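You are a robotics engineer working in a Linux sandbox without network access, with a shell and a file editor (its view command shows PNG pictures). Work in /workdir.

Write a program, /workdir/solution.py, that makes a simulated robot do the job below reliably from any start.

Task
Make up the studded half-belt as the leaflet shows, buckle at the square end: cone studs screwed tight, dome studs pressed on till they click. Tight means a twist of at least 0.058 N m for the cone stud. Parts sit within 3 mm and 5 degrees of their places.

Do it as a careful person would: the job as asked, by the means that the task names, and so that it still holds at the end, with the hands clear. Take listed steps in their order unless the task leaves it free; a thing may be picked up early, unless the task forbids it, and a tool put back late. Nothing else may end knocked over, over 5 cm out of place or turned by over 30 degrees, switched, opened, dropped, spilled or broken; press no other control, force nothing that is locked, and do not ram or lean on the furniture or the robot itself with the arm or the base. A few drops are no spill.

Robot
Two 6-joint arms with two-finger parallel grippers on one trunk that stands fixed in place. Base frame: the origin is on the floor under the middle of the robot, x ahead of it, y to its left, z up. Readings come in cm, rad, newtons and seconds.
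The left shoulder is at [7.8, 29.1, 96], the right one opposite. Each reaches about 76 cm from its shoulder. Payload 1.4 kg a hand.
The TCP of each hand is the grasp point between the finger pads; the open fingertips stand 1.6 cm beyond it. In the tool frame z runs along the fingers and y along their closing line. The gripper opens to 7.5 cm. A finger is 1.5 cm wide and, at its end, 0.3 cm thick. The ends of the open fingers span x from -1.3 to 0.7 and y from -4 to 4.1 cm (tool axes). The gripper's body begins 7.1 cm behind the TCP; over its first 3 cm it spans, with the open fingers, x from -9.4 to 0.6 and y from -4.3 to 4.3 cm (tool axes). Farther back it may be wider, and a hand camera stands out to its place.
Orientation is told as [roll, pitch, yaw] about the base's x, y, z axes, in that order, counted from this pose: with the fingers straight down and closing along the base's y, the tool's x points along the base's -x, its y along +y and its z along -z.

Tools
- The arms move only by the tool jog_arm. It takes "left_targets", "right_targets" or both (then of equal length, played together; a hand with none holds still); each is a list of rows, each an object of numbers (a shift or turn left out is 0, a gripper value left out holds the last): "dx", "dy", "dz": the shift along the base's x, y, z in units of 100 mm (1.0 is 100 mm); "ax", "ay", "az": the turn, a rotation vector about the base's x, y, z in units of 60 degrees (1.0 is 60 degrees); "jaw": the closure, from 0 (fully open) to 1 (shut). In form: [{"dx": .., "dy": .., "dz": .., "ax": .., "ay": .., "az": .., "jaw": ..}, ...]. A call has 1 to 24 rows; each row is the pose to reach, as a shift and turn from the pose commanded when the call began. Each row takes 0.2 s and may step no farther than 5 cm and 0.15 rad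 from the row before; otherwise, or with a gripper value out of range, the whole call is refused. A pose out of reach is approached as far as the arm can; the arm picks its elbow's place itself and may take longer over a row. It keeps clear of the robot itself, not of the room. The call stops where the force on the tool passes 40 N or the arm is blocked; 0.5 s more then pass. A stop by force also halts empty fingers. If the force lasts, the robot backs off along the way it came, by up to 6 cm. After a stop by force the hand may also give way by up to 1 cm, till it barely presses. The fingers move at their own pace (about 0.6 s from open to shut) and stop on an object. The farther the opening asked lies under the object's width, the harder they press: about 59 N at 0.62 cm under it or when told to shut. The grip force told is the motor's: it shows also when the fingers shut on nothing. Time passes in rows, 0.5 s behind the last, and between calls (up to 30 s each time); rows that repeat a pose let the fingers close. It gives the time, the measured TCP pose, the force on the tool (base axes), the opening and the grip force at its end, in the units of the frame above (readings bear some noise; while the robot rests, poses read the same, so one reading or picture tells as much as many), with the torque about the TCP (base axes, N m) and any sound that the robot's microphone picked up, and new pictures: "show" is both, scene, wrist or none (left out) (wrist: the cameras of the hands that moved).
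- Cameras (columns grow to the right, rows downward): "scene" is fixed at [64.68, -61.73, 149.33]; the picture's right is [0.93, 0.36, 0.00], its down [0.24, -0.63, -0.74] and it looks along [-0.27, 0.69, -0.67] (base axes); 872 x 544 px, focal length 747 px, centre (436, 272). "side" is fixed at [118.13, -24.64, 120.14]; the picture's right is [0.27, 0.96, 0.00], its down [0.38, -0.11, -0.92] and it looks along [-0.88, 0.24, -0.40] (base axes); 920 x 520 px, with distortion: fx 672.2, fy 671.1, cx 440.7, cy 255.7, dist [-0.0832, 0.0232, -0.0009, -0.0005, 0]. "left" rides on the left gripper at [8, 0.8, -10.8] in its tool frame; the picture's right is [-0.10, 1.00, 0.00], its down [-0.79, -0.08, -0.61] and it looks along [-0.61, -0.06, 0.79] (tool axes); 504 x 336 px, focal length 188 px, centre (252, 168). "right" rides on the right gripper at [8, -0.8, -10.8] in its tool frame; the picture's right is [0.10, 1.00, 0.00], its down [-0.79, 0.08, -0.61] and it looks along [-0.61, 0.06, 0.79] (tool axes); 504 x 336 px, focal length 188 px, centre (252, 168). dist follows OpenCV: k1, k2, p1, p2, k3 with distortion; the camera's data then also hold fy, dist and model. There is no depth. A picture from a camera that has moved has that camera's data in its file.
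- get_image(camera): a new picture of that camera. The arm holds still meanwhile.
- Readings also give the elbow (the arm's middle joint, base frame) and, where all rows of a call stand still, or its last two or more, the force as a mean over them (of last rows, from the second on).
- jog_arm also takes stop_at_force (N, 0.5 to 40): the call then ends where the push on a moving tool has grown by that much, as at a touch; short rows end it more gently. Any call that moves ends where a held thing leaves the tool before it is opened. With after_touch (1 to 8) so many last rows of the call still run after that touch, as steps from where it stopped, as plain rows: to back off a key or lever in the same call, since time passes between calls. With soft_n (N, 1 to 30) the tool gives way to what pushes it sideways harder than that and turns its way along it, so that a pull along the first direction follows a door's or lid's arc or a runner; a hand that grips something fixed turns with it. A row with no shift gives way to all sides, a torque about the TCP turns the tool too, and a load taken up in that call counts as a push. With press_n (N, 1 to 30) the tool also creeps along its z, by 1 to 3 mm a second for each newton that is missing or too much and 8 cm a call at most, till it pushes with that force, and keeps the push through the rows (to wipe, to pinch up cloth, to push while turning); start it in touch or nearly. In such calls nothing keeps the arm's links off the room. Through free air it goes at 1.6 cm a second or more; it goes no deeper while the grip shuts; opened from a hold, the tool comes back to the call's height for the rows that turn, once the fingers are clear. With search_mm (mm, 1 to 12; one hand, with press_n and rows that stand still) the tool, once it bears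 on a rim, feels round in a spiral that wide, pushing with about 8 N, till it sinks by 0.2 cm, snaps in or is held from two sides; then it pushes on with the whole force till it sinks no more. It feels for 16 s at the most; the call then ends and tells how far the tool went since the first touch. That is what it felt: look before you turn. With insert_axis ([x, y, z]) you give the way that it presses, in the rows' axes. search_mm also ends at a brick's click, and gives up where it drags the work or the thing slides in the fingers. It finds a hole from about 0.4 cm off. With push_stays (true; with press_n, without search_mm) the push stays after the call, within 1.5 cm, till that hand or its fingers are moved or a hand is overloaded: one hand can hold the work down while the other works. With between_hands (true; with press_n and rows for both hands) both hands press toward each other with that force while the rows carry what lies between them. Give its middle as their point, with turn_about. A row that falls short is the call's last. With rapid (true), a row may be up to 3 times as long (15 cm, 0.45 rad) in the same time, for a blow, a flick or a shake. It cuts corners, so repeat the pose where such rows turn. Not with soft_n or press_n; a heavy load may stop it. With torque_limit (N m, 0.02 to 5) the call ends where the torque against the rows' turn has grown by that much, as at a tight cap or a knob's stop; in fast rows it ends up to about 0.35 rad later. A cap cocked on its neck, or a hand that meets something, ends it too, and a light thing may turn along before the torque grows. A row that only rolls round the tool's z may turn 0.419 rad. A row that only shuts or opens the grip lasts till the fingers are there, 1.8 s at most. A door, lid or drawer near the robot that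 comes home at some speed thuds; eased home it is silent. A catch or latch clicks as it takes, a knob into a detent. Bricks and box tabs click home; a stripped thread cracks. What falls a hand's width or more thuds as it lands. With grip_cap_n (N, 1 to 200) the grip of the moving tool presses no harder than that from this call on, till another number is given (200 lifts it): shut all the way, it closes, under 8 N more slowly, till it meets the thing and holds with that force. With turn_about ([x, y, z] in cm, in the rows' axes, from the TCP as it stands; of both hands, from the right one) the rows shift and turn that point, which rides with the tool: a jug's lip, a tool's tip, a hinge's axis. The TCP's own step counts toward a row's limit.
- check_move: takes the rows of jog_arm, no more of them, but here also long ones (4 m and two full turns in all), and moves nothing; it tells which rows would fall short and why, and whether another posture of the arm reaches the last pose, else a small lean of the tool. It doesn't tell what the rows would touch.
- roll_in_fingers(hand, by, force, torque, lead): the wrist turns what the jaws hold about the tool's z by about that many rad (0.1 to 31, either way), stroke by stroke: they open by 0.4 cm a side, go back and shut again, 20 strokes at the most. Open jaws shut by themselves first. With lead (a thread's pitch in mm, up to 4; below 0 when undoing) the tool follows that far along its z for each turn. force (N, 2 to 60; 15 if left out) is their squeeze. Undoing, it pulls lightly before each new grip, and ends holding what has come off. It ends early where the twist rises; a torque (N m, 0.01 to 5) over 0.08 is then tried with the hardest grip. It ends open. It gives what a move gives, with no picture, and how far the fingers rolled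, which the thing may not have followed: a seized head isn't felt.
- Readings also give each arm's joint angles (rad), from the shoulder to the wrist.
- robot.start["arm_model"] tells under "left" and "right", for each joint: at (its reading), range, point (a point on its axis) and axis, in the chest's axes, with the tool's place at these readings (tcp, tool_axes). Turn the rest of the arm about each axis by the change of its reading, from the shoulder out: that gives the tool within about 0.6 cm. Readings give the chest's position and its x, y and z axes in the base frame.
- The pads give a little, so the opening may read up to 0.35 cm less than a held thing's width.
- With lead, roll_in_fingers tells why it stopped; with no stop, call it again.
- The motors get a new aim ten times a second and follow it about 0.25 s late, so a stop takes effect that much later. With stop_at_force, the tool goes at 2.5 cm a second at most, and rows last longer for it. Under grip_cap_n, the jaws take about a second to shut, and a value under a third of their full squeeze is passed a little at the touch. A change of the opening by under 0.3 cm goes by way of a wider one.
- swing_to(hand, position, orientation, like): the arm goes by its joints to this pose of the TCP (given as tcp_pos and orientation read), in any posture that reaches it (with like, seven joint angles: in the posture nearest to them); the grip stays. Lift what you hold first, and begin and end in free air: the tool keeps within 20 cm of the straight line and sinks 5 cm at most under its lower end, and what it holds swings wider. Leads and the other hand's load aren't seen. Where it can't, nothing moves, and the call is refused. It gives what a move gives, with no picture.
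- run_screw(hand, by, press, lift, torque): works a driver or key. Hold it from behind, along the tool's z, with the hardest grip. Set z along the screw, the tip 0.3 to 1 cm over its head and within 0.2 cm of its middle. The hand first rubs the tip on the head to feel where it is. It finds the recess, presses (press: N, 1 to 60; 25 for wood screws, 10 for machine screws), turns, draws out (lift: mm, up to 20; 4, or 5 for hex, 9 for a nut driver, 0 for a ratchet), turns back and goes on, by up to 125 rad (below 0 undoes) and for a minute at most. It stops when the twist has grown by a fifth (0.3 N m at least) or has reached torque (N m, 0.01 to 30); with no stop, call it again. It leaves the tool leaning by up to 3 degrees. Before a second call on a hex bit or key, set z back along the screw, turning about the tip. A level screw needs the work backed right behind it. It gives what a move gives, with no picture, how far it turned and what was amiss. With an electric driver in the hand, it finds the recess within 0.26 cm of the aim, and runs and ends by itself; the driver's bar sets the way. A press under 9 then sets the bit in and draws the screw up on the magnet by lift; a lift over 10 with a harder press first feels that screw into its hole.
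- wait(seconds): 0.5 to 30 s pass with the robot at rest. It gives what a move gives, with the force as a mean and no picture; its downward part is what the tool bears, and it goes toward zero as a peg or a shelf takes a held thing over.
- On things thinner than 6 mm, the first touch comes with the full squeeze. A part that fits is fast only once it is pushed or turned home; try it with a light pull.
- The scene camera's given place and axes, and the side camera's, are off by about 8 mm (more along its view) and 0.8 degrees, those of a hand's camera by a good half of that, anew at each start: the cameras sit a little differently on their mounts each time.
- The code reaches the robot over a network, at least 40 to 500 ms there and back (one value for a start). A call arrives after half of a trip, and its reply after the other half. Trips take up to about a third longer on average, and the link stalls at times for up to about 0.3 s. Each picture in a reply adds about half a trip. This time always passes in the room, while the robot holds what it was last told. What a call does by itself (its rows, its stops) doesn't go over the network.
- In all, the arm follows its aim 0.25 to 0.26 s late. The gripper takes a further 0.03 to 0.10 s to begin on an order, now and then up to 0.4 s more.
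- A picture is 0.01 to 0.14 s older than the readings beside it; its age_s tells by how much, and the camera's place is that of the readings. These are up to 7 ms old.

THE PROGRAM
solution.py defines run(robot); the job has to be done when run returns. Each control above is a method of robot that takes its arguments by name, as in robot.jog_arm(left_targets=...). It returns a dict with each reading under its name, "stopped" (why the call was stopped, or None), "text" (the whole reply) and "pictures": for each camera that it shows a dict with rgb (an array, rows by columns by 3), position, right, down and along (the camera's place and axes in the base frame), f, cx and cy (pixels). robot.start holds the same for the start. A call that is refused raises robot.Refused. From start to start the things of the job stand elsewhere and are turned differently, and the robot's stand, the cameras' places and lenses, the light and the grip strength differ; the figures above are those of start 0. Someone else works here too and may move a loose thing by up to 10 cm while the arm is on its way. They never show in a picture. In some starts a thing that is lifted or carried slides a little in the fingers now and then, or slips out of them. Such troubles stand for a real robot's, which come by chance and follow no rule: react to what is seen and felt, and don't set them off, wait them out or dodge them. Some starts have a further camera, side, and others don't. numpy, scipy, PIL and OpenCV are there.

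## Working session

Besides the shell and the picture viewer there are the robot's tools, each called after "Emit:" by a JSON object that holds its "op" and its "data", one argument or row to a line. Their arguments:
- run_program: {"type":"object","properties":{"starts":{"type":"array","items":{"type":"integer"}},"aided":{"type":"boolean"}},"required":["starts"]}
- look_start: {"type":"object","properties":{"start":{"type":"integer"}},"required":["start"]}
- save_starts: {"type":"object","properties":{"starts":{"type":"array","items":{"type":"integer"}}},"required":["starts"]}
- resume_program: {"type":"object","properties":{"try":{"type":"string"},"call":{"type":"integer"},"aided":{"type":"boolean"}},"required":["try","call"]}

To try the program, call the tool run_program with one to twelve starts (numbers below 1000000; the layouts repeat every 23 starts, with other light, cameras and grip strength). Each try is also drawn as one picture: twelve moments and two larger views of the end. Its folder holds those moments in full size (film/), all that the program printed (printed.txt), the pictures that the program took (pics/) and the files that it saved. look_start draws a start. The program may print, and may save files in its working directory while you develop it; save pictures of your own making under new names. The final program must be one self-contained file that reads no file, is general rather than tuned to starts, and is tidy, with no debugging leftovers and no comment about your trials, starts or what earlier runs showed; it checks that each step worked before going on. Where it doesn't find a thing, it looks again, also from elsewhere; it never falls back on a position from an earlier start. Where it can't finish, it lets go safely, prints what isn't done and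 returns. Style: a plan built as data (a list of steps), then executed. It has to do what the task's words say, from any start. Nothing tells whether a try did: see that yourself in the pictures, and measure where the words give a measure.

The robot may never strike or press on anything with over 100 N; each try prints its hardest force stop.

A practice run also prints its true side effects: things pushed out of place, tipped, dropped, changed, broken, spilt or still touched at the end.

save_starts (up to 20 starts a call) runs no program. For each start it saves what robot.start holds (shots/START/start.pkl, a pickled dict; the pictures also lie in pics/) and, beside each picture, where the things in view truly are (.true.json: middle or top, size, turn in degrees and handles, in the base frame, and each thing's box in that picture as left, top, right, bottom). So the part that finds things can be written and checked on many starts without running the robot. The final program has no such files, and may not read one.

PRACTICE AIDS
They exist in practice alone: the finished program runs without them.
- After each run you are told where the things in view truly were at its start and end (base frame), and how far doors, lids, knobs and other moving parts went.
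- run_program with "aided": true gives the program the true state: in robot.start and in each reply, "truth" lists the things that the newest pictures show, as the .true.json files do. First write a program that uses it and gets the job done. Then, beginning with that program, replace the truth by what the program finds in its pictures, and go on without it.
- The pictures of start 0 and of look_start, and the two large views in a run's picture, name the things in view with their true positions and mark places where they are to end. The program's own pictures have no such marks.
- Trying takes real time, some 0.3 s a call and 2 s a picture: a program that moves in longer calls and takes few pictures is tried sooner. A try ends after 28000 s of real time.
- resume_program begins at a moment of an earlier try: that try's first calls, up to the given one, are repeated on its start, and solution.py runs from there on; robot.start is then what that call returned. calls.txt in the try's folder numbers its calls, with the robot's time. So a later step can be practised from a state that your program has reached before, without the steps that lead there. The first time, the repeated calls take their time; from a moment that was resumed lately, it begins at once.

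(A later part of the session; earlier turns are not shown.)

```bash
cd /workdir/src; cat build.py; cat job.py
```

```text
import sys,re
mods=['geom','shapes','vis','survey','arm','cell','grasp','skills','job']
import os
mods=[m for m in mods if os.path.exists(f'/workdir/src/{m}.py')]
src=[re.sub(r'^from (%s) import \*\n\n?'%'|'.join(mods),'',open(f'/workdir/src/{m}.py').read(),flags=re.M) for m in mods]
s='\n\n'.join(src)
if len(sys.argv)==1: s=re.sub(r'^ *say\(.*\n','',s,flags=re.M)
else:
    s+=open('/workdir/src/harness.py').read()+open('/workdir/src/xlib.py').read()+'\n'+'\n'.join(sys.argv[2:])+'\n'+open('/workdir/src/'+sys.argv[1]).read()
open('/workdir/solution.py','w').write(s); compile(s,'solution.py','exec'); print(len(s.split('\n')),'lines')
from skills import *

# ---------------------------------------------------------------- the job

Step = namedtuple("Step", "part x z yaw screwed", defaults=(0.0, False))
ATTEMPTS = 7


def leaflet():
    """The steps in their order. x runs along the backing strap from its square end to its round end."""
    return [Step("buckle tab", -9.1, BACKING_TOP),
            Step("filler strip", 0.0, BACKING_TOP),
            Step("ring tab", 9.1, BACKING_TOP, np.pi),
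            Step("face strap", 0.0, FILLER_TOP),
            *(Step("rosette washer", x, FACE_TOP) for x in (-11.2, 11.2)),
            *(Step("cone stud", x, WASHER_TOP if abs(x) > 10 else FACE_TOP, screwed=True) for x in (11.2, 7.0, -7.0, -11.2)),
            *(Step("dome stud", x, FACE_TOP) for x in (3.4, 0.0, -3.4))]


def carry_out(bench, step, again):
    seat = Pose([step.x, 0, step.z], rot(step.yaw * UP))
    thing = bench.choose(step.part, seat)
    if not (again and is_on(bench, thing, seat)):
        put_on(bench, thing, seat)
    if step.screwed:
        screw_tight(bench, thing, seat)
    for arm in bench.arms:
        arm.clicked, arm.awkward = False, []


def prepare(bench, again):
    if not again:
        bench.survey()
    for arm in bench.arms[::-1]:
        bench.make_way(arm)
        bench.calibrate(arm)


def empty_hands(bench):
    """Puts back whatever is still held, unless it is on a post, and lifts the open hands clear."""
    for arm in bench.arms:
        if arm.held and bench.strap.distance(arm.held.at(holes(arm.held.kind))).min() > 0.03:
            with contextlib.suppress(Trouble):
                set_down(bench, arm.carry if isinstance(arm.carry.grip, Scoop) else arm.carry._replace(end=arm.carry.start))
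        if arm.held:
            arm.lower(arm.tool.shifted(-arm.lowest(arm.tool) * UP))
            arm.release()
        if arm.lowest(arm.tool) < 4:
            arm.ease_off()
            arm.set_jaws(min(arm.opening + 1.2, FULL_OPENING))
            arm.slide(4 * UP)


def persist(bench, action, kinds=()):
    """Tries an action till it works; in between, frees the hands and looks where everything is."""
    for attempt in range(ATTEMPTS):
        try:
            if attempt:
                empty_hands(bench)
                bench.survey(kinds)
            return action(attempt > 0)
        except (Trouble, bench.robot.Refused) as trouble:
            print("Trouble:", trouble)
            bench.forget(getattr(trouble, "lost", None))
            for arm in bench.arms:
                arm.awkward.append(arm.joints)
    raise Trouble("giving up")


def run(robot):
    bench, plan = Bench(robot), leaflet()
    try:
        persist(bench, functools.partial(prepare, bench))
        while plan:
            persist(bench, functools.partial(carry_out, bench, plan[0]), [plan[0].part])
            plan.pop(0)
    except Trouble:
        with contextlib.suppress(Trouble, robot.Refused):
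            empty_hands(bench)
    with contextlib.suppress(Trouble, robot.Refused):
        bench.make_way()
    print("Not done: " + ", ".join(step.part for step in plan) if plan else "The half-belt is made up.")
```

```bash
cd /workdir/src; python build.py; sed -n 1,640p ../solution.py
```

```text
1862 lines
import contextlib
import functools
import itertools
import re
from collections import namedtuple

import cv2
import numpy as np
from scipy.spatial import ConvexHull
from scipy.spatial.transform import Rotation

# ---------------------------------------------------------------- poses

DEG = np.pi / 180
UP = np.array([0.0, 0.0, 1.0])
DOWN = np.diag([-1.0, 1.0, -1.0])


def rot(vector):
    return Rotation.from_rotvec(np.asarray(vector, float)).as_matrix()


def rotvec(R):
    return Rotation.from_matrix(R).as_rotvec()


def norm(v):
    return np.linalg.norm(v, axis=-1)


def bearing(v):
    return np.arctan2(v[1], v[0])


def tool_axes(yaw, pitch=0.0, roll=0.0):
    """Axes of a hand whose wrist leans toward its camera by pitch and whose closing line slopes by roll."""
    return Rotation.from_euler("ZXY", [yaw, roll, -pitch]).as_matrix() @ DOWN


class Pose:
    """A place and axes, with the poses that ride along when it moves."""

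    def __init__(self, p=(0, 0, 0), R=np.eye(3)):
        self.p, self.R, self.riders = np.array(p, float), np.array(R, float), []

    def __matmul__(self, other):
        return Pose(self.at(other.p), self.R @ other.R)

    def __sub__(self, other):
        return np.r_[self.p - other.p, rotvec(self.R @ other.R.T)]

    def inverse(self):
        return Pose(-self.p @ self.R, self.R.T)

    def at(self, local):
        return np.asarray(local, float) @ self.R.T + self.p

    def local(self, point):
        return (np.asarray(point, float) - self.p) @ self.R

    def shifted(self, shift=0.0):
        return Pose(self.p + shift, self.R)

    def turned(self, vector, about):
        return Pose(about + rot(vector) @ (self.p - about), rot(vector) @ self.R)

    def moved(self, change, about):
        return self.turned(change[3:], about).shifted(change[:3])

    @property
    def yaw(self):
        return bearing(self.R[:, 0])

    @property
    def tilt(self):
        return np.arccos(np.clip(self.R[2, 2], -1, 1))

    def family(self):
        return [self] + [member for rider in self.riders for member in rider.family()]

    def move_to(self, pose):
        change = pose @ self.inverse()
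        change.R = rot(rotvec(change.R))
        for member in self.family():
            member.p, member.R = change.at(member.p), change.R @ member.R


# ---------------------------------------------------------------- arm geometry

UPPER_ARM, FOREARM, FOREARM_BEND = 26.4, np.hypot(24.5, 6.0), np.arctan2(6.0, 24.5)
SHOULDER_OFFSET, WRIST_LINK, WRIST_TO_TCP = 2.0, 7.4, np.array([4.4, 0.0, 16.63])
TRUNK_EDGE = np.array([16.0, 84.5])  # x and z
JOINT_RANGE = np.array([[-2.56, 2.99], [-1.51, 2.03], [0.42, 3.03], [-1.51, 1.51], [0.06, 3.08], [-2.03, 2.03]])


def arm_root(side):
    return np.array([6.0, 30.0 * side, 96.0])


def inverse_kinematics(side, pose, reserve=0.0, flex=(0, 0, 0)):
    """Joint angles for a tool pose in the base frame, or for one short of it that leaves a reserve of reach; the reach to spare.

    flex is a shift by which the joints give way; near full stretch, it uses up some of the reach.
    """
    wrist = pose.p - pose.R @ WRIST_TO_TCP - arm_root(side)
    azimuth = bearing(wrist)
    lean, sway, twist = Rotation.from_matrix(rot(-azimuth * UP) @ pose.R @ DOWN).as_euler("YXZ") * [-1, 1, 1]
    out = norm(wrist[:2]) - SHOULDER_OFFSET - WRIST_LINK * np.sin(lean)
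    high = wrist[2] + WRIST_LINK * np.cos(lean)
    lost = abs(rot(azimuth * UP) @ [out, 0, high] @ flex) / np.hypot(out, high)
    spare = UPPER_ARM + FOREARM - np.hypot(out, high) - lost
    kept = max(spare, reserve) + lost
    span = UPPER_ARM + FOREARM - (kept + np.sqrt(kept ** 2 - lost ** 2)) / 2
    out = np.sign(out) * np.sqrt(max(span ** 2 - high ** 2, 0))
    bend = np.arccos(np.clip((span ** 2 - UPPER_ARM ** 2 - FOREARM ** 2) / (2 * UPPER_ARM * FOREARM), -1, 1))
    shoulder = np.arctan2(out, high) - np.arctan2(FOREARM * np.sin(bend), UPPER_ARM + FOREARM * np.cos(bend))
    elbow = bend + FOREARM_BEND
    q = [-azimuth * side, shoulder, elbow, np.pi - lean - shoulder - elbow, np.pi / 2 + sway * side, twist * side]
    return np.array(q), spare


def forward_kinematics(side, q):
    """Tool pose in the base frame, and a point on each joint's axis with its direction."""
    plane = rot(-q[0] * side * UP)
    slope = q[1] + q[2] - FOREARM_BEND
    link = plane @ rot([0, q[1] + q[2] + q[3] - np.pi, 0])
    flange = link @ rot([(q[4] - np.pi / 2) * side, 0, 0])
    points = np.cumsum([arm_root(side), plane[:, 0] * SHOULDER_OFFSET,
                        plane @ [np.sin(q[1]), 0, np.cos(q[1])] * UPPER_ARM,
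                        plane @ [np.sin(slope), 0, np.cos(slope)] * FOREARM,
                        -link[:, 2] * WRIST_LINK, np.zeros(3)], 0)
    axes = np.array([-side * UP, plane[:, 1], plane[:, 1], plane[:, 1], link[:, 0] * side, flange[:, 2] * side])
    R = flange @ rot(q[5] * side * UP) @ DOWN
    return Pose(points[5] + R @ WRIST_TO_TCP, R), points, axes


def jacobian(pose, points, axes):
    """How the tool shifts and turns with each joint."""
    return np.hstack([np.cross(axes, pose.p - points), axes]).T


def trunk_gap(side, q):
    """How much room the forearm and the hand have to the front edge of the plate that the arms stand on."""
    pose, points, _ = forward_kinematics(side, q)
    marks = np.vstack([np.linspace(*points[2:4], 5), points[4], pose.at([(8.5, 0, -11), (-9.4, 5, -8), (-9.4, -5, -8)])])
    return (norm(np.maximum(marks[:, ::2] - TRUNK_EDGE, 0)) - np.repeat([8.5, 2.6], [6, 3])).min()


# ---------------------------------------------------------------- what the things look like (cm)

POSTS = (-11.2, -7.0, -3.4, 0.0, 3.4, 7.0, 11.2)
POST_TOPS = (2.81, 2.51, 2.27, 2.27, 2.27, 2.51, 2.81)
POST_RADII = (0.238, 0.238, 0.172, 0.172, 0.172, 0.238, 0.238)
OUTER_HOLES = {"buckle tab": 2.1, "ring tab": 2.1, "filler strip": 3.4, "face strap": 11.2}
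BARS, BAR_END = {"tab rest": 3.75, "filler rest": 2.45, "face rest": 9.0}, 3.0
MAT_TOP, BACKING_TOP, FILLER_TOP, FACE_TOP, WASHER_TOP, REST_TOP = 0.37, 0.78, 1.38, 1.73, 2.02, 1.17

WORK_AREA, SEARCH_AREA = ((-38, -19, -1), (23, 15, 1)), ((-40, -28, -1), (30, 18, 9))
LEAFLET = Pose([0, 17, 0], rot([60 * DEG, 0, 0]))  # the leaflets lean back behind this pose's xy plane

# Colours as log(red / green), log(green / blue) and 0.4 log(green), counted from the mat's grey
GREY, BLACK, BENCH, WOOD = (0.0, 0.0, 0.0), (0.0, 0.0, -0.35), (-0.39, 0.03, 0.15), (0.22, 0.3, 0.21)
TAN, WINE, CREAM, SLATE = (0.33, 0.42, 0.24), (0.47, 0.08, 0.04), (0.08, 0.25, 0.39), (0.05, 0.06, 0.05)
STEEL, PEWTER = (0.0, 0.04, 0.26), (-0.08, 0.04, 0.15)
BRASS, POST_BRASS, GILT = (0.06, 0.8, 0.02), (0.5, 1.1, 0.0), (0.19, 0.75, 0.18)
OUTLINE, DARK_LINE, LIGHT_LINE, RIM, CREASE = range(5)


def circle(radius, z, count):
    a = np.arange(count) * 2 * np.pi / count
    return np.c_[radius * np.cos(a), radius * np.sin(a), np.full(count, z)]


def rounded(x0, x1, half, z, r0=0.0, r1=0.0, arc=8):
    """Corners, anticlockwise, of a rectangle whose ends have the corner radii r0 and r1."""
    centres = [(x1 - r1, r1 - half, r1), (x1 - r1, half - r1, r1), (x0 + r0, half - r0, r0), (x0 + r0, r0 - half, r0)]
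    return np.array([(x + r * np.cos(a), y + r * np.sin(a), z) for i, (x, y, r) in enumerate(centres)
                     for a in np.linspace(i - 1, i, arc if r else 1) * np.pi / 2])


def trace(corners, step, closed=True):
    """Evenly spaced points along a line of corners, and the stride that leads from each to the next."""
    corners = np.vstack([corners, corners[:1]]) if closed else np.asarray(corners)
    run = np.r_[0, np.cumsum(norm(np.diff(corners, axis=0)))]
    marks = np.arange(step / 2, run[-1] - step / 4, step)
    a, b = (np.stack([np.interp(marks + d * step, run, c) for c in corners.T], 1) for d in (-0.1, 0.1))
    return (a + b) / 2, (b - a) * 5


class Solid:
    """A convex piece of a thing."""

    def __init__(self, corners, colour, side_colour=None):
        self.corners, self.colour = np.array(corners, float), colour
        self.planes = np.unique(ConvexHull(self.corners).equations.round(5), axis=0)
        self.colours = np.where(np.abs(self.planes[:, 2:3]) > 0.5, colour, side_colour or colour)


class Shape:
    """The solids of a thing, and the edges and lines by which it is measured."""

    def __init__(self):
        self.solids, self.plates, self.lines, self.rounds = [], [], [], []

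    def block(self, low, high):
        self.solids.append(Solid(list(itertools.product(*zip(low, high))), BLACK))
        return self

    def plate(self, x0, x1, half, z0, z1, colour, r0=0.0, r1=0.0, shade=-0.3):
        self.plates.append((*trace(rounded(x0, x1, half, z1, r0, r1), 0.2), z1 - z0))
        corners = np.vstack([rounded(x0, x1, half, z, r0, r1, 4) for z in (z0, z1)])
        self.solids.append(Solid(corners, colour, (0.7 * colour[0], colour[1], shade)))
        return self

    def line(self, corners, kind, step=0.2, closed=True):
        self.lines.append((*trace(corners, step, closed), kind))
        return self

    def holes(self, places, radius, z):
        for x in places:
            self.line(circle(radius, z, 24) + [x, 0, 0], RIM, 0.12)
        return self

    def turned(self, profile, colour, x=0.0):
        self.rounds.append(np.vstack([circle(r, z, 36) for r, z in profile]) + [x, 0, 0])
        self.solids.append(Solid(np.vstack([circle(r, z, 12) for r, z in profile]) + [x, 0, 0], colour))
        return self

    def skin(self):
        """Points all over the shape, for keeping clear of it."""
        rims = [points[::2] - drop * UP for points, _, thick in self.plates for drop in (0, thick)]
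        return np.vstack([solid.corners for solid in self.solids] + rims)

    def wire(self, path):
        for a, b in zip(path, path[1:] + path[:1]):
            ends = [circle(0.22, z, 6) + [*end, 0] for end in (a, b) for z in (0.08, 0.52)]
            self.solids.append(Solid(np.vstack(ends), STEEL))
        return self


def belt_shape():
    shape = Shape().plate(-17.8, 16.8, 2.01, MAT_TOP, BACKING_TOP, TAN, 0.4, 2.0)
    shape.line(rounded(-17.44, 16.43, 1.65, BACKING_TOP, 0.0, 1.64), DARK_LINE)
    for x, top, r in zip(POSTS, POST_TOPS, POST_RADII):
        shape.turned([(r, BACKING_TOP), (r, top - 0.11), (r - 0.1, top)], STEEL if r > 0.2 else POST_BRASS, x)
    return shape


def tab_shape(wire):
    shape = Shape().plate(-3.63, 4.0, 1.81, 0, 0.6, WINE, 0.3, 0.3)
    return shape.line(rounded(-3.25, 3.65, 1.45, 0.6), LIGHT_LINE).holes((-2.1, 2.1), 0.283, 0.6).wire(wire)


def rest_shape(*bars):
    shape = Shape()
    shape.solids.append(Solid(list(itertools.product(bars, (-0.5, 0.5), (0, 0.5))), WOOD))
    for x in bars:
        shape.plate(x - 0.6, x + 0.6, BAR_END, 0, REST_TOP, WOOD, shade=-0.1)
    return shape


def finger_shape(side):
    """A finger whose pad lies at y = 0. Each section gives z, the x of its back and front, and its thickness."""
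    sections = [(1.6, -0.49, 0.66, 0.27), (-1.3, -2.8, 0.71, 0.77), (-3.8, -4.62, 0.76, 1.79), (-7.1, -7.2, 0.8, 2.75)]
    shape = Shape()
    for pair in zip(sections, sections[1:]):
        shape.solids.append(Solid([(x, y * side, z) for z, back, front, thick in pair
                                   for x, y in ((back, 0), (back, 0.25), (front, 0), (front, thick))], BLACK))
        if pair[1] != sections[-1]:
            shape.rounds.append(shape.solids[-1].corners)
    return shape


WIRES = {"buckle tab": [(-3.6, -2.3), (-7.0, -2.35), (-7.45, -1.8), (-7.45, 0), (-3.8, 0), (-7.45, 0), (-7.45, 1.8),
                        (-7.0, 2.35), (-3.6, 2.3)],
         "ring tab": [(-4.0 - 2.4 * np.sin(a), 2.4 * np.cos(a)) for a in np.linspace(-0.2, np.pi + 0.2, 8)]}
ROUND = ("rosette washer", "cone stud", "dome stud")
SHAPES = {
    "mat": Shape().plate(-21.48, 21.48, 4.98, 0, MAT_TOP, GREY),
    "backing strap": belt_shape(),
    "buckle tab": tab_shape(WIRES["buckle tab"]),
    "ring tab": tab_shape(WIRES["ring tab"]),
    "filler strip": Shape().plate(-4.93, 4.93, 1.84, 0, 0.6, CREAM, 0.35, 0.35).holes(POSTS[2:5], 0.23, 0.6),
    "face strap": (Shape().plate(-12.6, 12.6, 2.0, 0, 0.35, SLATE, 0.8, 0.8)
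                   .line(rounded(-12.24, 12.24, 1.65, 0.35, 0.45, 0.45), LIGHT_LINE)
                   .holes(POSTS[2:5], 0.23, 0.35).holes(POSTS[:2] + POSTS[5:], 0.287, 0.35)),
    "rosette washer": Shape().turned([(1.21, 0), (1.21, 0.29)], GILT).holes((0,), 0.272, 0.29),
    "cone stud": Shape().turned([(0.675, 0), (0.675, 0.84), (0.11, 2.0)], PEWTER).line(circle(0.66, 0.89, 24), CREASE, 0.12),
    "dome stud": Shape().turned([(0.765, 0)] + [(0.765 * np.cos(a), 0.63 + 0.585 * np.sin(a))
                                                for a in np.linspace(0, 1.4, 5)], BRASS),
    **{kind: rest_shape(-bar, bar) for kind, bar in BARS.items()},
    "washer rest": Shape().plate(-4.99, 4.99, 0.79, 0, REST_TOP, WOOD, shade=-0.1),
    "first finger": finger_shape(-1),
    "second finger": finger_shape(1),
    "hand": (Shape().block((-9.4, -5.0, -11.0), (0.6, 5.0, -7.1)).block((-8.5, -4.0, -20.0), (0.0, 4.0, -11.0))
             .block((0.0, -2.2, -14.0), (9.0, 2.2, -11.3))),
    "camera": Shape().block((-1.2, -1.2, -2.5), (1.2, 1.2, -0.01)),
}


class Thing(Pose):
    """A thing in the room, with the covariance of its place and turn."""

    def __init__(self, kind, pose=Pose()):
        super().__init__(pose.p, pose.R)
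        self.kind, self.shape = kind, SHAPES[kind]
        self.cov, self.match, self.shown, self.covered = np.zeros((6, 6)), 0.0, 0, False

    @property
    def corners(self):
        return self.at(np.vstack([solid.corners for solid in self.shape.solids]))

    def distance(self, points):
        """About how far each point is outside the thing."""
        points = self.local(points)
        return np.min([(points @ s.planes[:, :3].T + s.planes[:, 3]).max(-1) for s in self.shape.solids], 0)


def holes(kind):
    return np.outer([-1, 1], [OUTER_HOLES.get(kind, 0), 0, 0])


def misfit(thing, goal):
    """How far each outer hole of a part is from where a goal pose has it."""
    return thing.at(holes(thing.kind)) - goal.at(holes(thing.kind))


def spread(shift, turn, axes=np.eye(3)):
    """Covariance of a pose from its spreads (cm, degrees) along the given axes."""
    root = np.kron(np.eye(2), axes) * np.r_[np.broadcast_to(shift, 3), np.broadcast_to(turn, 3) * DEG]
    return root @ root.T


def flat(shift, turn, thing):
    """The covariance of a thing that can only slide and turn on what it stands on."""
    return spread((shift, shift, 0), (0, 0, 0 if thing.kind in ROUND else turn))


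# ---------------------------------------------------------------- measuring poses in pictures

FINE_STAGES = (3.0, 1.0), (2.0, 0.5), (1.5, 0.35)  # how far an edge is sought, and how near it should lie (pixels)


def sample(image, uv, mode=cv2.INTER_LINEAR):
    grid = np.clip(uv, -1e4, 1e4).reshape(len(uv), -1, 2).astype(np.float32)
    return cv2.remap(image, grid, None, mode, borderMode=cv2.BORDER_REPLICATE).reshape(uv.shape[:-1] + image.shape[2:])
< truncated lines 349-376 >
... = self.local(points)
        return c[..., :2] / np.maximum(c[..., 2:], 0.01) * self.f + self.centre

    def rays(self, uv):
        xy = (np.asarray(uv, float) - self.centre) / self.f
        return np.concatenate([xy, np.ones_like(xy[..., :1])], -1) @ self.R.T

    def shows(self, uv):
        ij = np.clip(np.rint(uv), 0, self.size - 1).astype(int)
        return ((uv > 3) & (uv < self.size - 4)).all(-1) & (self.hidden[ij[..., 1], ij[..., 0]] == 0)

    def flow(self, points):
        """Pixels that each point moves for each cm that it moves in the room (n x 2 x 3)."""
        c = self.local(points)[:, :, None]
        return (self.R.T[:2] - c[:, :2] / c[:, 2:] * self.R[:, 2]) * self.f / c[:, 2:]

    def cast(self, uv, without=None):
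        """Depth, colour and number of the first thing on the ray through each pixel."""
        depth, colour, owner = np.full(len(uv), np.inf), np.tile(BENCH, (len(uv), 1)), np.full(len(uv), -1)
        rays, (u, v) = self.rays(uv), uv.T.copy()
        for number, thing in enumerate(self.things):
            eye = thing.local(self.p)
            for solid in thing.shape.solids * (thing is not without):
                box = self.project(thing.at(solid.corners))
                (u0, v0), (u1, v1) = box.min(0), box.max(0)
                rows = np.flatnonzero((u > u0) & (u < u1) & (v > v0) & (v < v1))
                if len(rows):
                    rate = solid.planes[:, :3] @ (rays[rows] @ thing.R).T + 1e-12
                    meet = -(solid.planes[:, :3] @ eye + solid.planes[:, 3])[:, None] / rate
                    entry = np.where(rate < 0, meet, -np.inf)
                    near = entry.max(0)
                    hit = (near < np.where(rate > 0, meet, np.inf).min(0)) & (near > 0) & (near < depth[rows])
                    rows = rows[hit]
                    depth[rows], colour[rows], owner[rows] = near[hit], solid.colours[entry[:, hit].argmax(0)], number
        return depth, colour, owner


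def edge_points(view, thing):
    """Rows of point, stride and kind along a thing's edges as the view sees them, in the thing's own frame."""
    eye, runs = thing.local(view.p), list(thing.shape.lines)
    for points, strides, thick in thing.shape.plates:
        facing = np.cross(strides, eye - points)[:, 2] < 0
        runs += [(points, strides, OUTLINE), (points[facing] - thick * UP, strides[facing], OUTLINE)]
    for points in thing.shape.rounds:
        uv = view.project(thing.at(points))
        if np.abs(uv - view.centre).max() < view.size[0]:
            hull = cv2.convexHull(uv.astype(np.float32), clockwise=True, returnPoints=False)[:, 0]
            runs.append((*trace(points[hull], 0.1), OUTLINE))
    return np.vstack([np.zeros((0, 7))] + [np.c_[p, s, np.full(len(p), kind)] for p, s, kind in runs if not thing.covered])


class Edges:
    """The points on the edges of some things that a view should show. What lies behind the vague ones is not known."""

    def __init__(self, view, things, spacing=2.0):
        rows = [edge_points(view, thing) for thing in things]
        self.view = view
        self.owner = np.concatenate([np.full(len(r), view.things.index(t)) for r, t in zip(rows, things)])
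        self.own, self.kind = np.vstack(rows)[:, :3], np.vstack(rows)[:, 6]
        self.uv = view.project(self.points())
        stride = view.project(np.vstack([t.at(r[:, :3] + 0.1 * r[:, 3:6]) for r, t in zip(rows, things)])) - self.uv
        self.stride = 10 * norm(stride) + 1e-9
        self.normal = 10 * np.c_[-stride[:, 1], stride[:, 0]] / self.stride[:, None]
        self.keep(view.shows(self.uv) & (np.arange(len(self.uv)) * 0.618 % 1 < self.stride / spacing))
        offsets = np.array([-2.4, -1.0, 1.0, 2.4])[:, None, None]
        depth, colour, owner = (a.reshape(4, len(self.uv), *a.shape[1:])
                                for a in view.cast((self.uv + offsets * self.normal).reshape(-1, 2)))
        self.contrast = (0.4 * (colour[0] - colour[3]) + 0.6 * (colour[1] - colour[2]))
        self.clean = (norm(colour[0] - colour[1]) < 0.01) & (norm(colour[2] - colour[3]) < 0.01)
        rays = view.rays(self.uv)
        ground = view.p + rays * view.p[2] / np.maximum(-rays[:, 2:], 1e-3)
        self.vague = (owner[2] < 0) & (np.clip(ground, *WORK_AREA) != ground).any(1)
        distance = view.local(self.points())[:, 2]
        in_front = (depth[2] > 0.95 * distance) | (owner[2] == self.owner)
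        outline = in_front & (norm(colour[1] - colour[2]) > 0.15) & (norm(self.contrast) > 0.15)
        inside = (owner == self.owner).all(0) & (depth[1] + depth[2] > 2 * distance - 0.4)
        self.keep((owner[1] == self.owner) & np.where(self.kind == OUTLINE, outline, inside))

    def keep(self, rows):
        vars(self).update({name: value[rows] for name, value in vars(self).items() if name != "view"})

    def colours(self, uv):
        """The picture's colours at pixels near each point (... x n x 2); on a washer, glare counts as its gilding."""
        gilt = np.array([thing.kind == "rosette washer" for thing in self.view.things])[self.owner]
        colours = sample(self.view.colour, uv)
        if gilt.any():
            colours[:, gilt] = sample(self.view.gilded, uv[:, gilt])
        return colours

    def points(self):
        points = self.own.copy()
        for number in np.unique(self.owner):
            points[self.owner == number] = self.view.things[number].at(self.own[self.owner == number])
        return points

    def flow(self, unknowns):
        """Pixels that each point moves for a unit step of each unknown (n x 2 x unknowns)."""
        points, parts = self.points(), []
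        flow = self.view.flow(points)
        for unknown in unknowns:
            family = unknown.pose.family()
            moves = np.array([(t in family) - (self.view in family) for t in self.view.things])[self.owner]
            part, rows = np.zeros((len(points), 2, len(unknown.x))), moves != 0
            lever = np.cross((points[rows] - unknown.pose.p)[:, None], flow[rows])
            part[rows] = np.concatenate([flow[rows], lever], 2) @ unknown.basis * moves[rows, None, None]
            parts.append(part)
        return np.concatenate(parts, 2)

    def search(self, reach):
        """Finds, within reach pixels across each edge, the picture's edge that looks most like it."""
        self.found, self.weight = self.uv, np.zeros(len(self.uv))
        if not len(self.uv):
            return self
        steps, kind = np.arange(-reach - 2, reach + 2.1, 0.5), self.kind[:, None]
        width = np.select([self.kind == OUTLINE, self.kind == RIM], [0.9, 0.4], np.clip(self.stride, 1, 6))
        along = np.c_[self.normal[:, 1], -self.normal[:, 0]] * width[:, None]
        across = self.uv[:, None] + steps[:, None] * self.normal[:, None]
        rgb = sum(sample(self.view.rgb, across + a * along[:, None], cv2.INTER_CUBIC) for a in np.linspace(-1, 1, 5)) / 5
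        grey, slope = rgb.mean(2), rgb[:, 4:-2] - rgb[:, 2:-4] + 0.5 * (rgb[:, 5:-1] - rgb[:, 1:-5])
        ridge = grey[:, 3:-3] - (grey[:, :-6] + grey[:, 6:]) / 2
        strength = np.select([kind == DARK_LINE, kind == LIGHT_LINE, kind == RIM],
                             [-2 * ridge, ridge, slope.mean(2)], norm(slope) / np.sqrt(3))
        colour = self.colours(across.swapaxes(0, 1)).swapaxes(0, 1)
        change = colour[:, :-6] - colour[:, 6:]
        agreed = (change * self.contrast[:, None]).sum(2) / (norm(self.contrast)[:, None] + 1e-9)
        alike = np.clip(2.5 * agreed / (norm(change) + 1e-9) - 0.5, 0, 1) * np.clip(
            4 * agreed / (norm(self.contrast)[:, None] + 0.1) - 0.5, 0, 1)
        alike[(self.kind != OUTLINE) | self.vague] = 1
        a, b, c = strength[:, :-2], strength[:, 1:-1], strength[:, 2:]
        quality = (b >= a) * (b > c) * np.clip(b / 7 - 1, 0, 1) * alike[:, 1:-1]
        shift = steps[4:-4] + 0.25 * np.clip((c - a) / np.maximum(2 * b - a - c, 1e-6), -1, 1)
        best = np.arange(len(b)), np.argmax(quality * np.sqrt(np.abs(b)) * (1 - 0.5 * (steps[4:-4] / reach) ** 2), 1)
        self.found, self.weight = self.uv + shift[best][:, None] * self.normal, quality[best]
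        return self

    def miss(self):
        return ((self.found - self.view.project(self.points())) * self.normal).sum(1)


class Unknown:
    """A pose that a fit may change, within what its covariance allows."""

    def __init__(self, pose, cov):
        values, vectors = np.linalg.eigh(cov)
        self.pose = pose
        self.basis = vectors[:, values > 1e-10] * np.sqrt(values[values > 1e-10])
        self.x, self.cov = np.zeros(self.basis.shape[1]), cov

    def narrow(self, factor):
        self.basis, self.x = self.basis / factor, self.x * factor

    def step(self, change):
        self.x = self.x + change
        self.pose.move_to(self.pose.moved(self.basis @ change, self.pose.p))


def align(views, things, unknown, seed=0):
    """Brings one unknown pose to within a pixel or two, by a narrowing random search on colour contrasts."""
    if not things:
        return
    random, root = np.random.default_rng(seed), 1.3 * np.eye(len(unknown.x))
    for level in range(5):
        sets = [e for e in (Edges(v, [t for t in things if t in v.things], 1.0) for v in views) if len(e.uv) > 5]
        for e in sets:
            e.keep((e.kind == OUTLINE) | (e.kind == RIM))
            J = np.einsum("ni,nik->nk", e.normal, e.flow([unknown])) @ root
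            worth = np.sqrt((J @ np.linalg.inv(J.T @ J + 10 * np.eye(len(root))) * J).sum(1) + 1e-9) ** 1.5
            e.keep(random.choice(len(J), min(3 * len(J), 400), p=worth / worth.sum()) if len(J) else [])
        sets = [(e, e.flow([unknown])) for e in sets if len(e.uv) > 5]
        widths = [norm(np.einsum("ni,nik->nk", e.normal, flow) @ root) for e, flow in sets]
        if not sets or np.percentile(np.concatenate(widths), 90) < 0.9:
            return
        probes = []
        for (e, flow), width in zip(sets, widths):
            offset = (1.2 + np.minimum(width, 25) * random.uniform(0, 1, (2, len(width)))) * [[-1], [1]]
            offset[:, e.kind == RIM] = [[-1.2], [1.5]]
            uv = e.uv + offset[..., None] * e.normal
            wanted = np.subtract(*e.view.cast(uv.reshape(-1, 2))[1].reshape(2, -1, 3))
            wanted[e.kind == RIM] = BLACK
            probes.append((e, uv, flow, wanted.astype(np.float32)))
        mean = 0.0
        for _ in range(3):
            tries = mean + random.standard_normal((300, len(root))) @ root.T
            score = -0.5 * norm(tries + unknown.x) ** 2
            for e, uv, flow, wanted in probes:
                moved = np.moveaxis(flow @ tries.T, 2, 0)
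                change = e.colours(uv[0] + moved) - e.colours(uv[1] + moved)
                size = np.maximum(norm(change), 0.7 * norm(wanted) + 0.05) * np.maximum(norm(wanted), 0.5)
                score += 150 * (np.einsum("tnc,nc->tn", change, wanted) / size).mean(1)
            best = tries[np.argsort(-score)[:24]]
            mean = best[:12].mean(0)
            root = np.linalg.cholesky(0.85 * np.cov(best.T).reshape(len(root), -1) + 0.15 * root @ root.T)
        unknown.step(mean)


def refine(views, things, unknowns, stages=FINE_STAGES):
    """Moves the unknown poses till the things' edges lie on the pictures'; notes how well each thing matches."""
    sizes = np.cumsum([0] + [len(u.x) for u in unknowns])
    for reach, width in stages:
        sets = [Edges(v, [t for t in things if t in v.things]).search(reach) for v in views]
        J = np.vstack([np.einsum("ni,nik->nk", e.normal, e.flow(unknowns)) for e in sets])
        trust = np.concatenate([e.weight * np.where(e.clean & ~e.vague, 1, 0.3) for e in sets])
        for widen in (3, 2, 1, 1, 1):
            miss = np.concatenate([e.miss() for e in sets])
            weight = trust / (1 + (miss / (widen * width)) ** 2) ** 2 / (2 * width) ** 2
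            cov = np.linalg.inv(J.T @ (J * weight[:, None]) + np.eye(sizes[-1]))
            change = cov @ (J.T @ (weight * miss) - np.concatenate([u.x for u in unknowns]))
            for unknown, a, b in zip(unknowns, sizes, sizes[1:]):
                unknown.step(change[a:b])
                unknown.cov = unknown.basis @ cov[a:b, a:b] @ unknown.basis.T
    hits = [(e.weight > 0.3) & (np.abs(e.miss()) < 1.0) for e in sets]
    for thing in things:
        mine = np.concatenate([hit[(e.owner == e.view.things.index(thing)) & (~e.vague | (e.weight > 0.3))]
                               for e, hit in zip(sets, hits) if thing in e.view.things])
        thing.match, thing.shown = mine.sum() / max(len(mine), 10), len(mine)


def matching(things):
    """The share of some things' edge points that the last fit found in its pictures."""
    return sum(thing.match * thing.shown for thing in things) / max(sum(thing.shown for thing in things), 1)


def locate(views, things, unknown, tries, enough=0.65):
    """Fits an unknown pose, anew if the things match poorly; keeps the best fit and gives how well it matches."""
    start, fits = unknown.pose.shifted(), []
    for seed in range(tries):
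        unknown.pose.move_to(start)
        unknown.x = np.zeros_like(unknown.x)
        align(views, things, unknown, seed)
        refine(views, things, [unknown])
        fits.append((matching(things), unknown.pose.shifted(), unknown.x))
        if fits[-1][0] > enough:
            break
    match, pose, unknown.x = max(fits, key=lambda fit: fit[0])
    unknown.pose.move_to(pose)
    return match


def track(view, thing, cov, least=0.45, guess=None):
    """Fits a thing near a guess or where it is thought to be; leaves it as it was if the picture does not bear that out."""
    before, match = thing.shifted(), thing.match
    thing.move_to(guess or before)
    thing.match = locate([view], thing.family(), Unknown(thing, cov), 2, max(least, 0.65))
    if not (found := thing.match >= least):
        thing.move_to(before)
        thing.match = match
    return found


# ---------------------------------------------------------------- finding things

SHEENS = {GILT: [(0.1, 0.5, 0.35), (0.26, 1.0, 0.07), (0.04, 0.15, 0.4)],
          BRASS: [(0.08, 1.1, -0.13), (0.05, 0.4, 0.2)], PEWTER: [(-0.11, 0.05, 0.0), (-0.02, 0.01, 0.33)]}
RESTS = {"buckle tab": ("tab rest", -1.64), "ring tab": ("tab rest", -1.16),
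         "filler strip": ("filler rest", 0.0), "face strap": ("face rest", 0.0)}
KIT = {"buckle tab": 1, "ring tab": 1, "filler strip": 1, "face strap": 1, "rosette washer": 2, "dome stud": 3, "cone stud": 4}


def likeness(seen, colour, shadow=0.05):
    off = seen - colour
    off[..., 2] -= np.clip(off[..., 2], -shadow, 0)
    return np.exp(-0.5 * ((off / (0.1 + 0.2 * np.abs(colour))) ** 2).sum(-1))


def candidates(view, kind, foot, count):
    """Scored poses at a height where the picture has the colour and outline of such a thing, the likeliest first."""
    body, is_round = SHAPES[kind].solids[0], kind in ROUND
```

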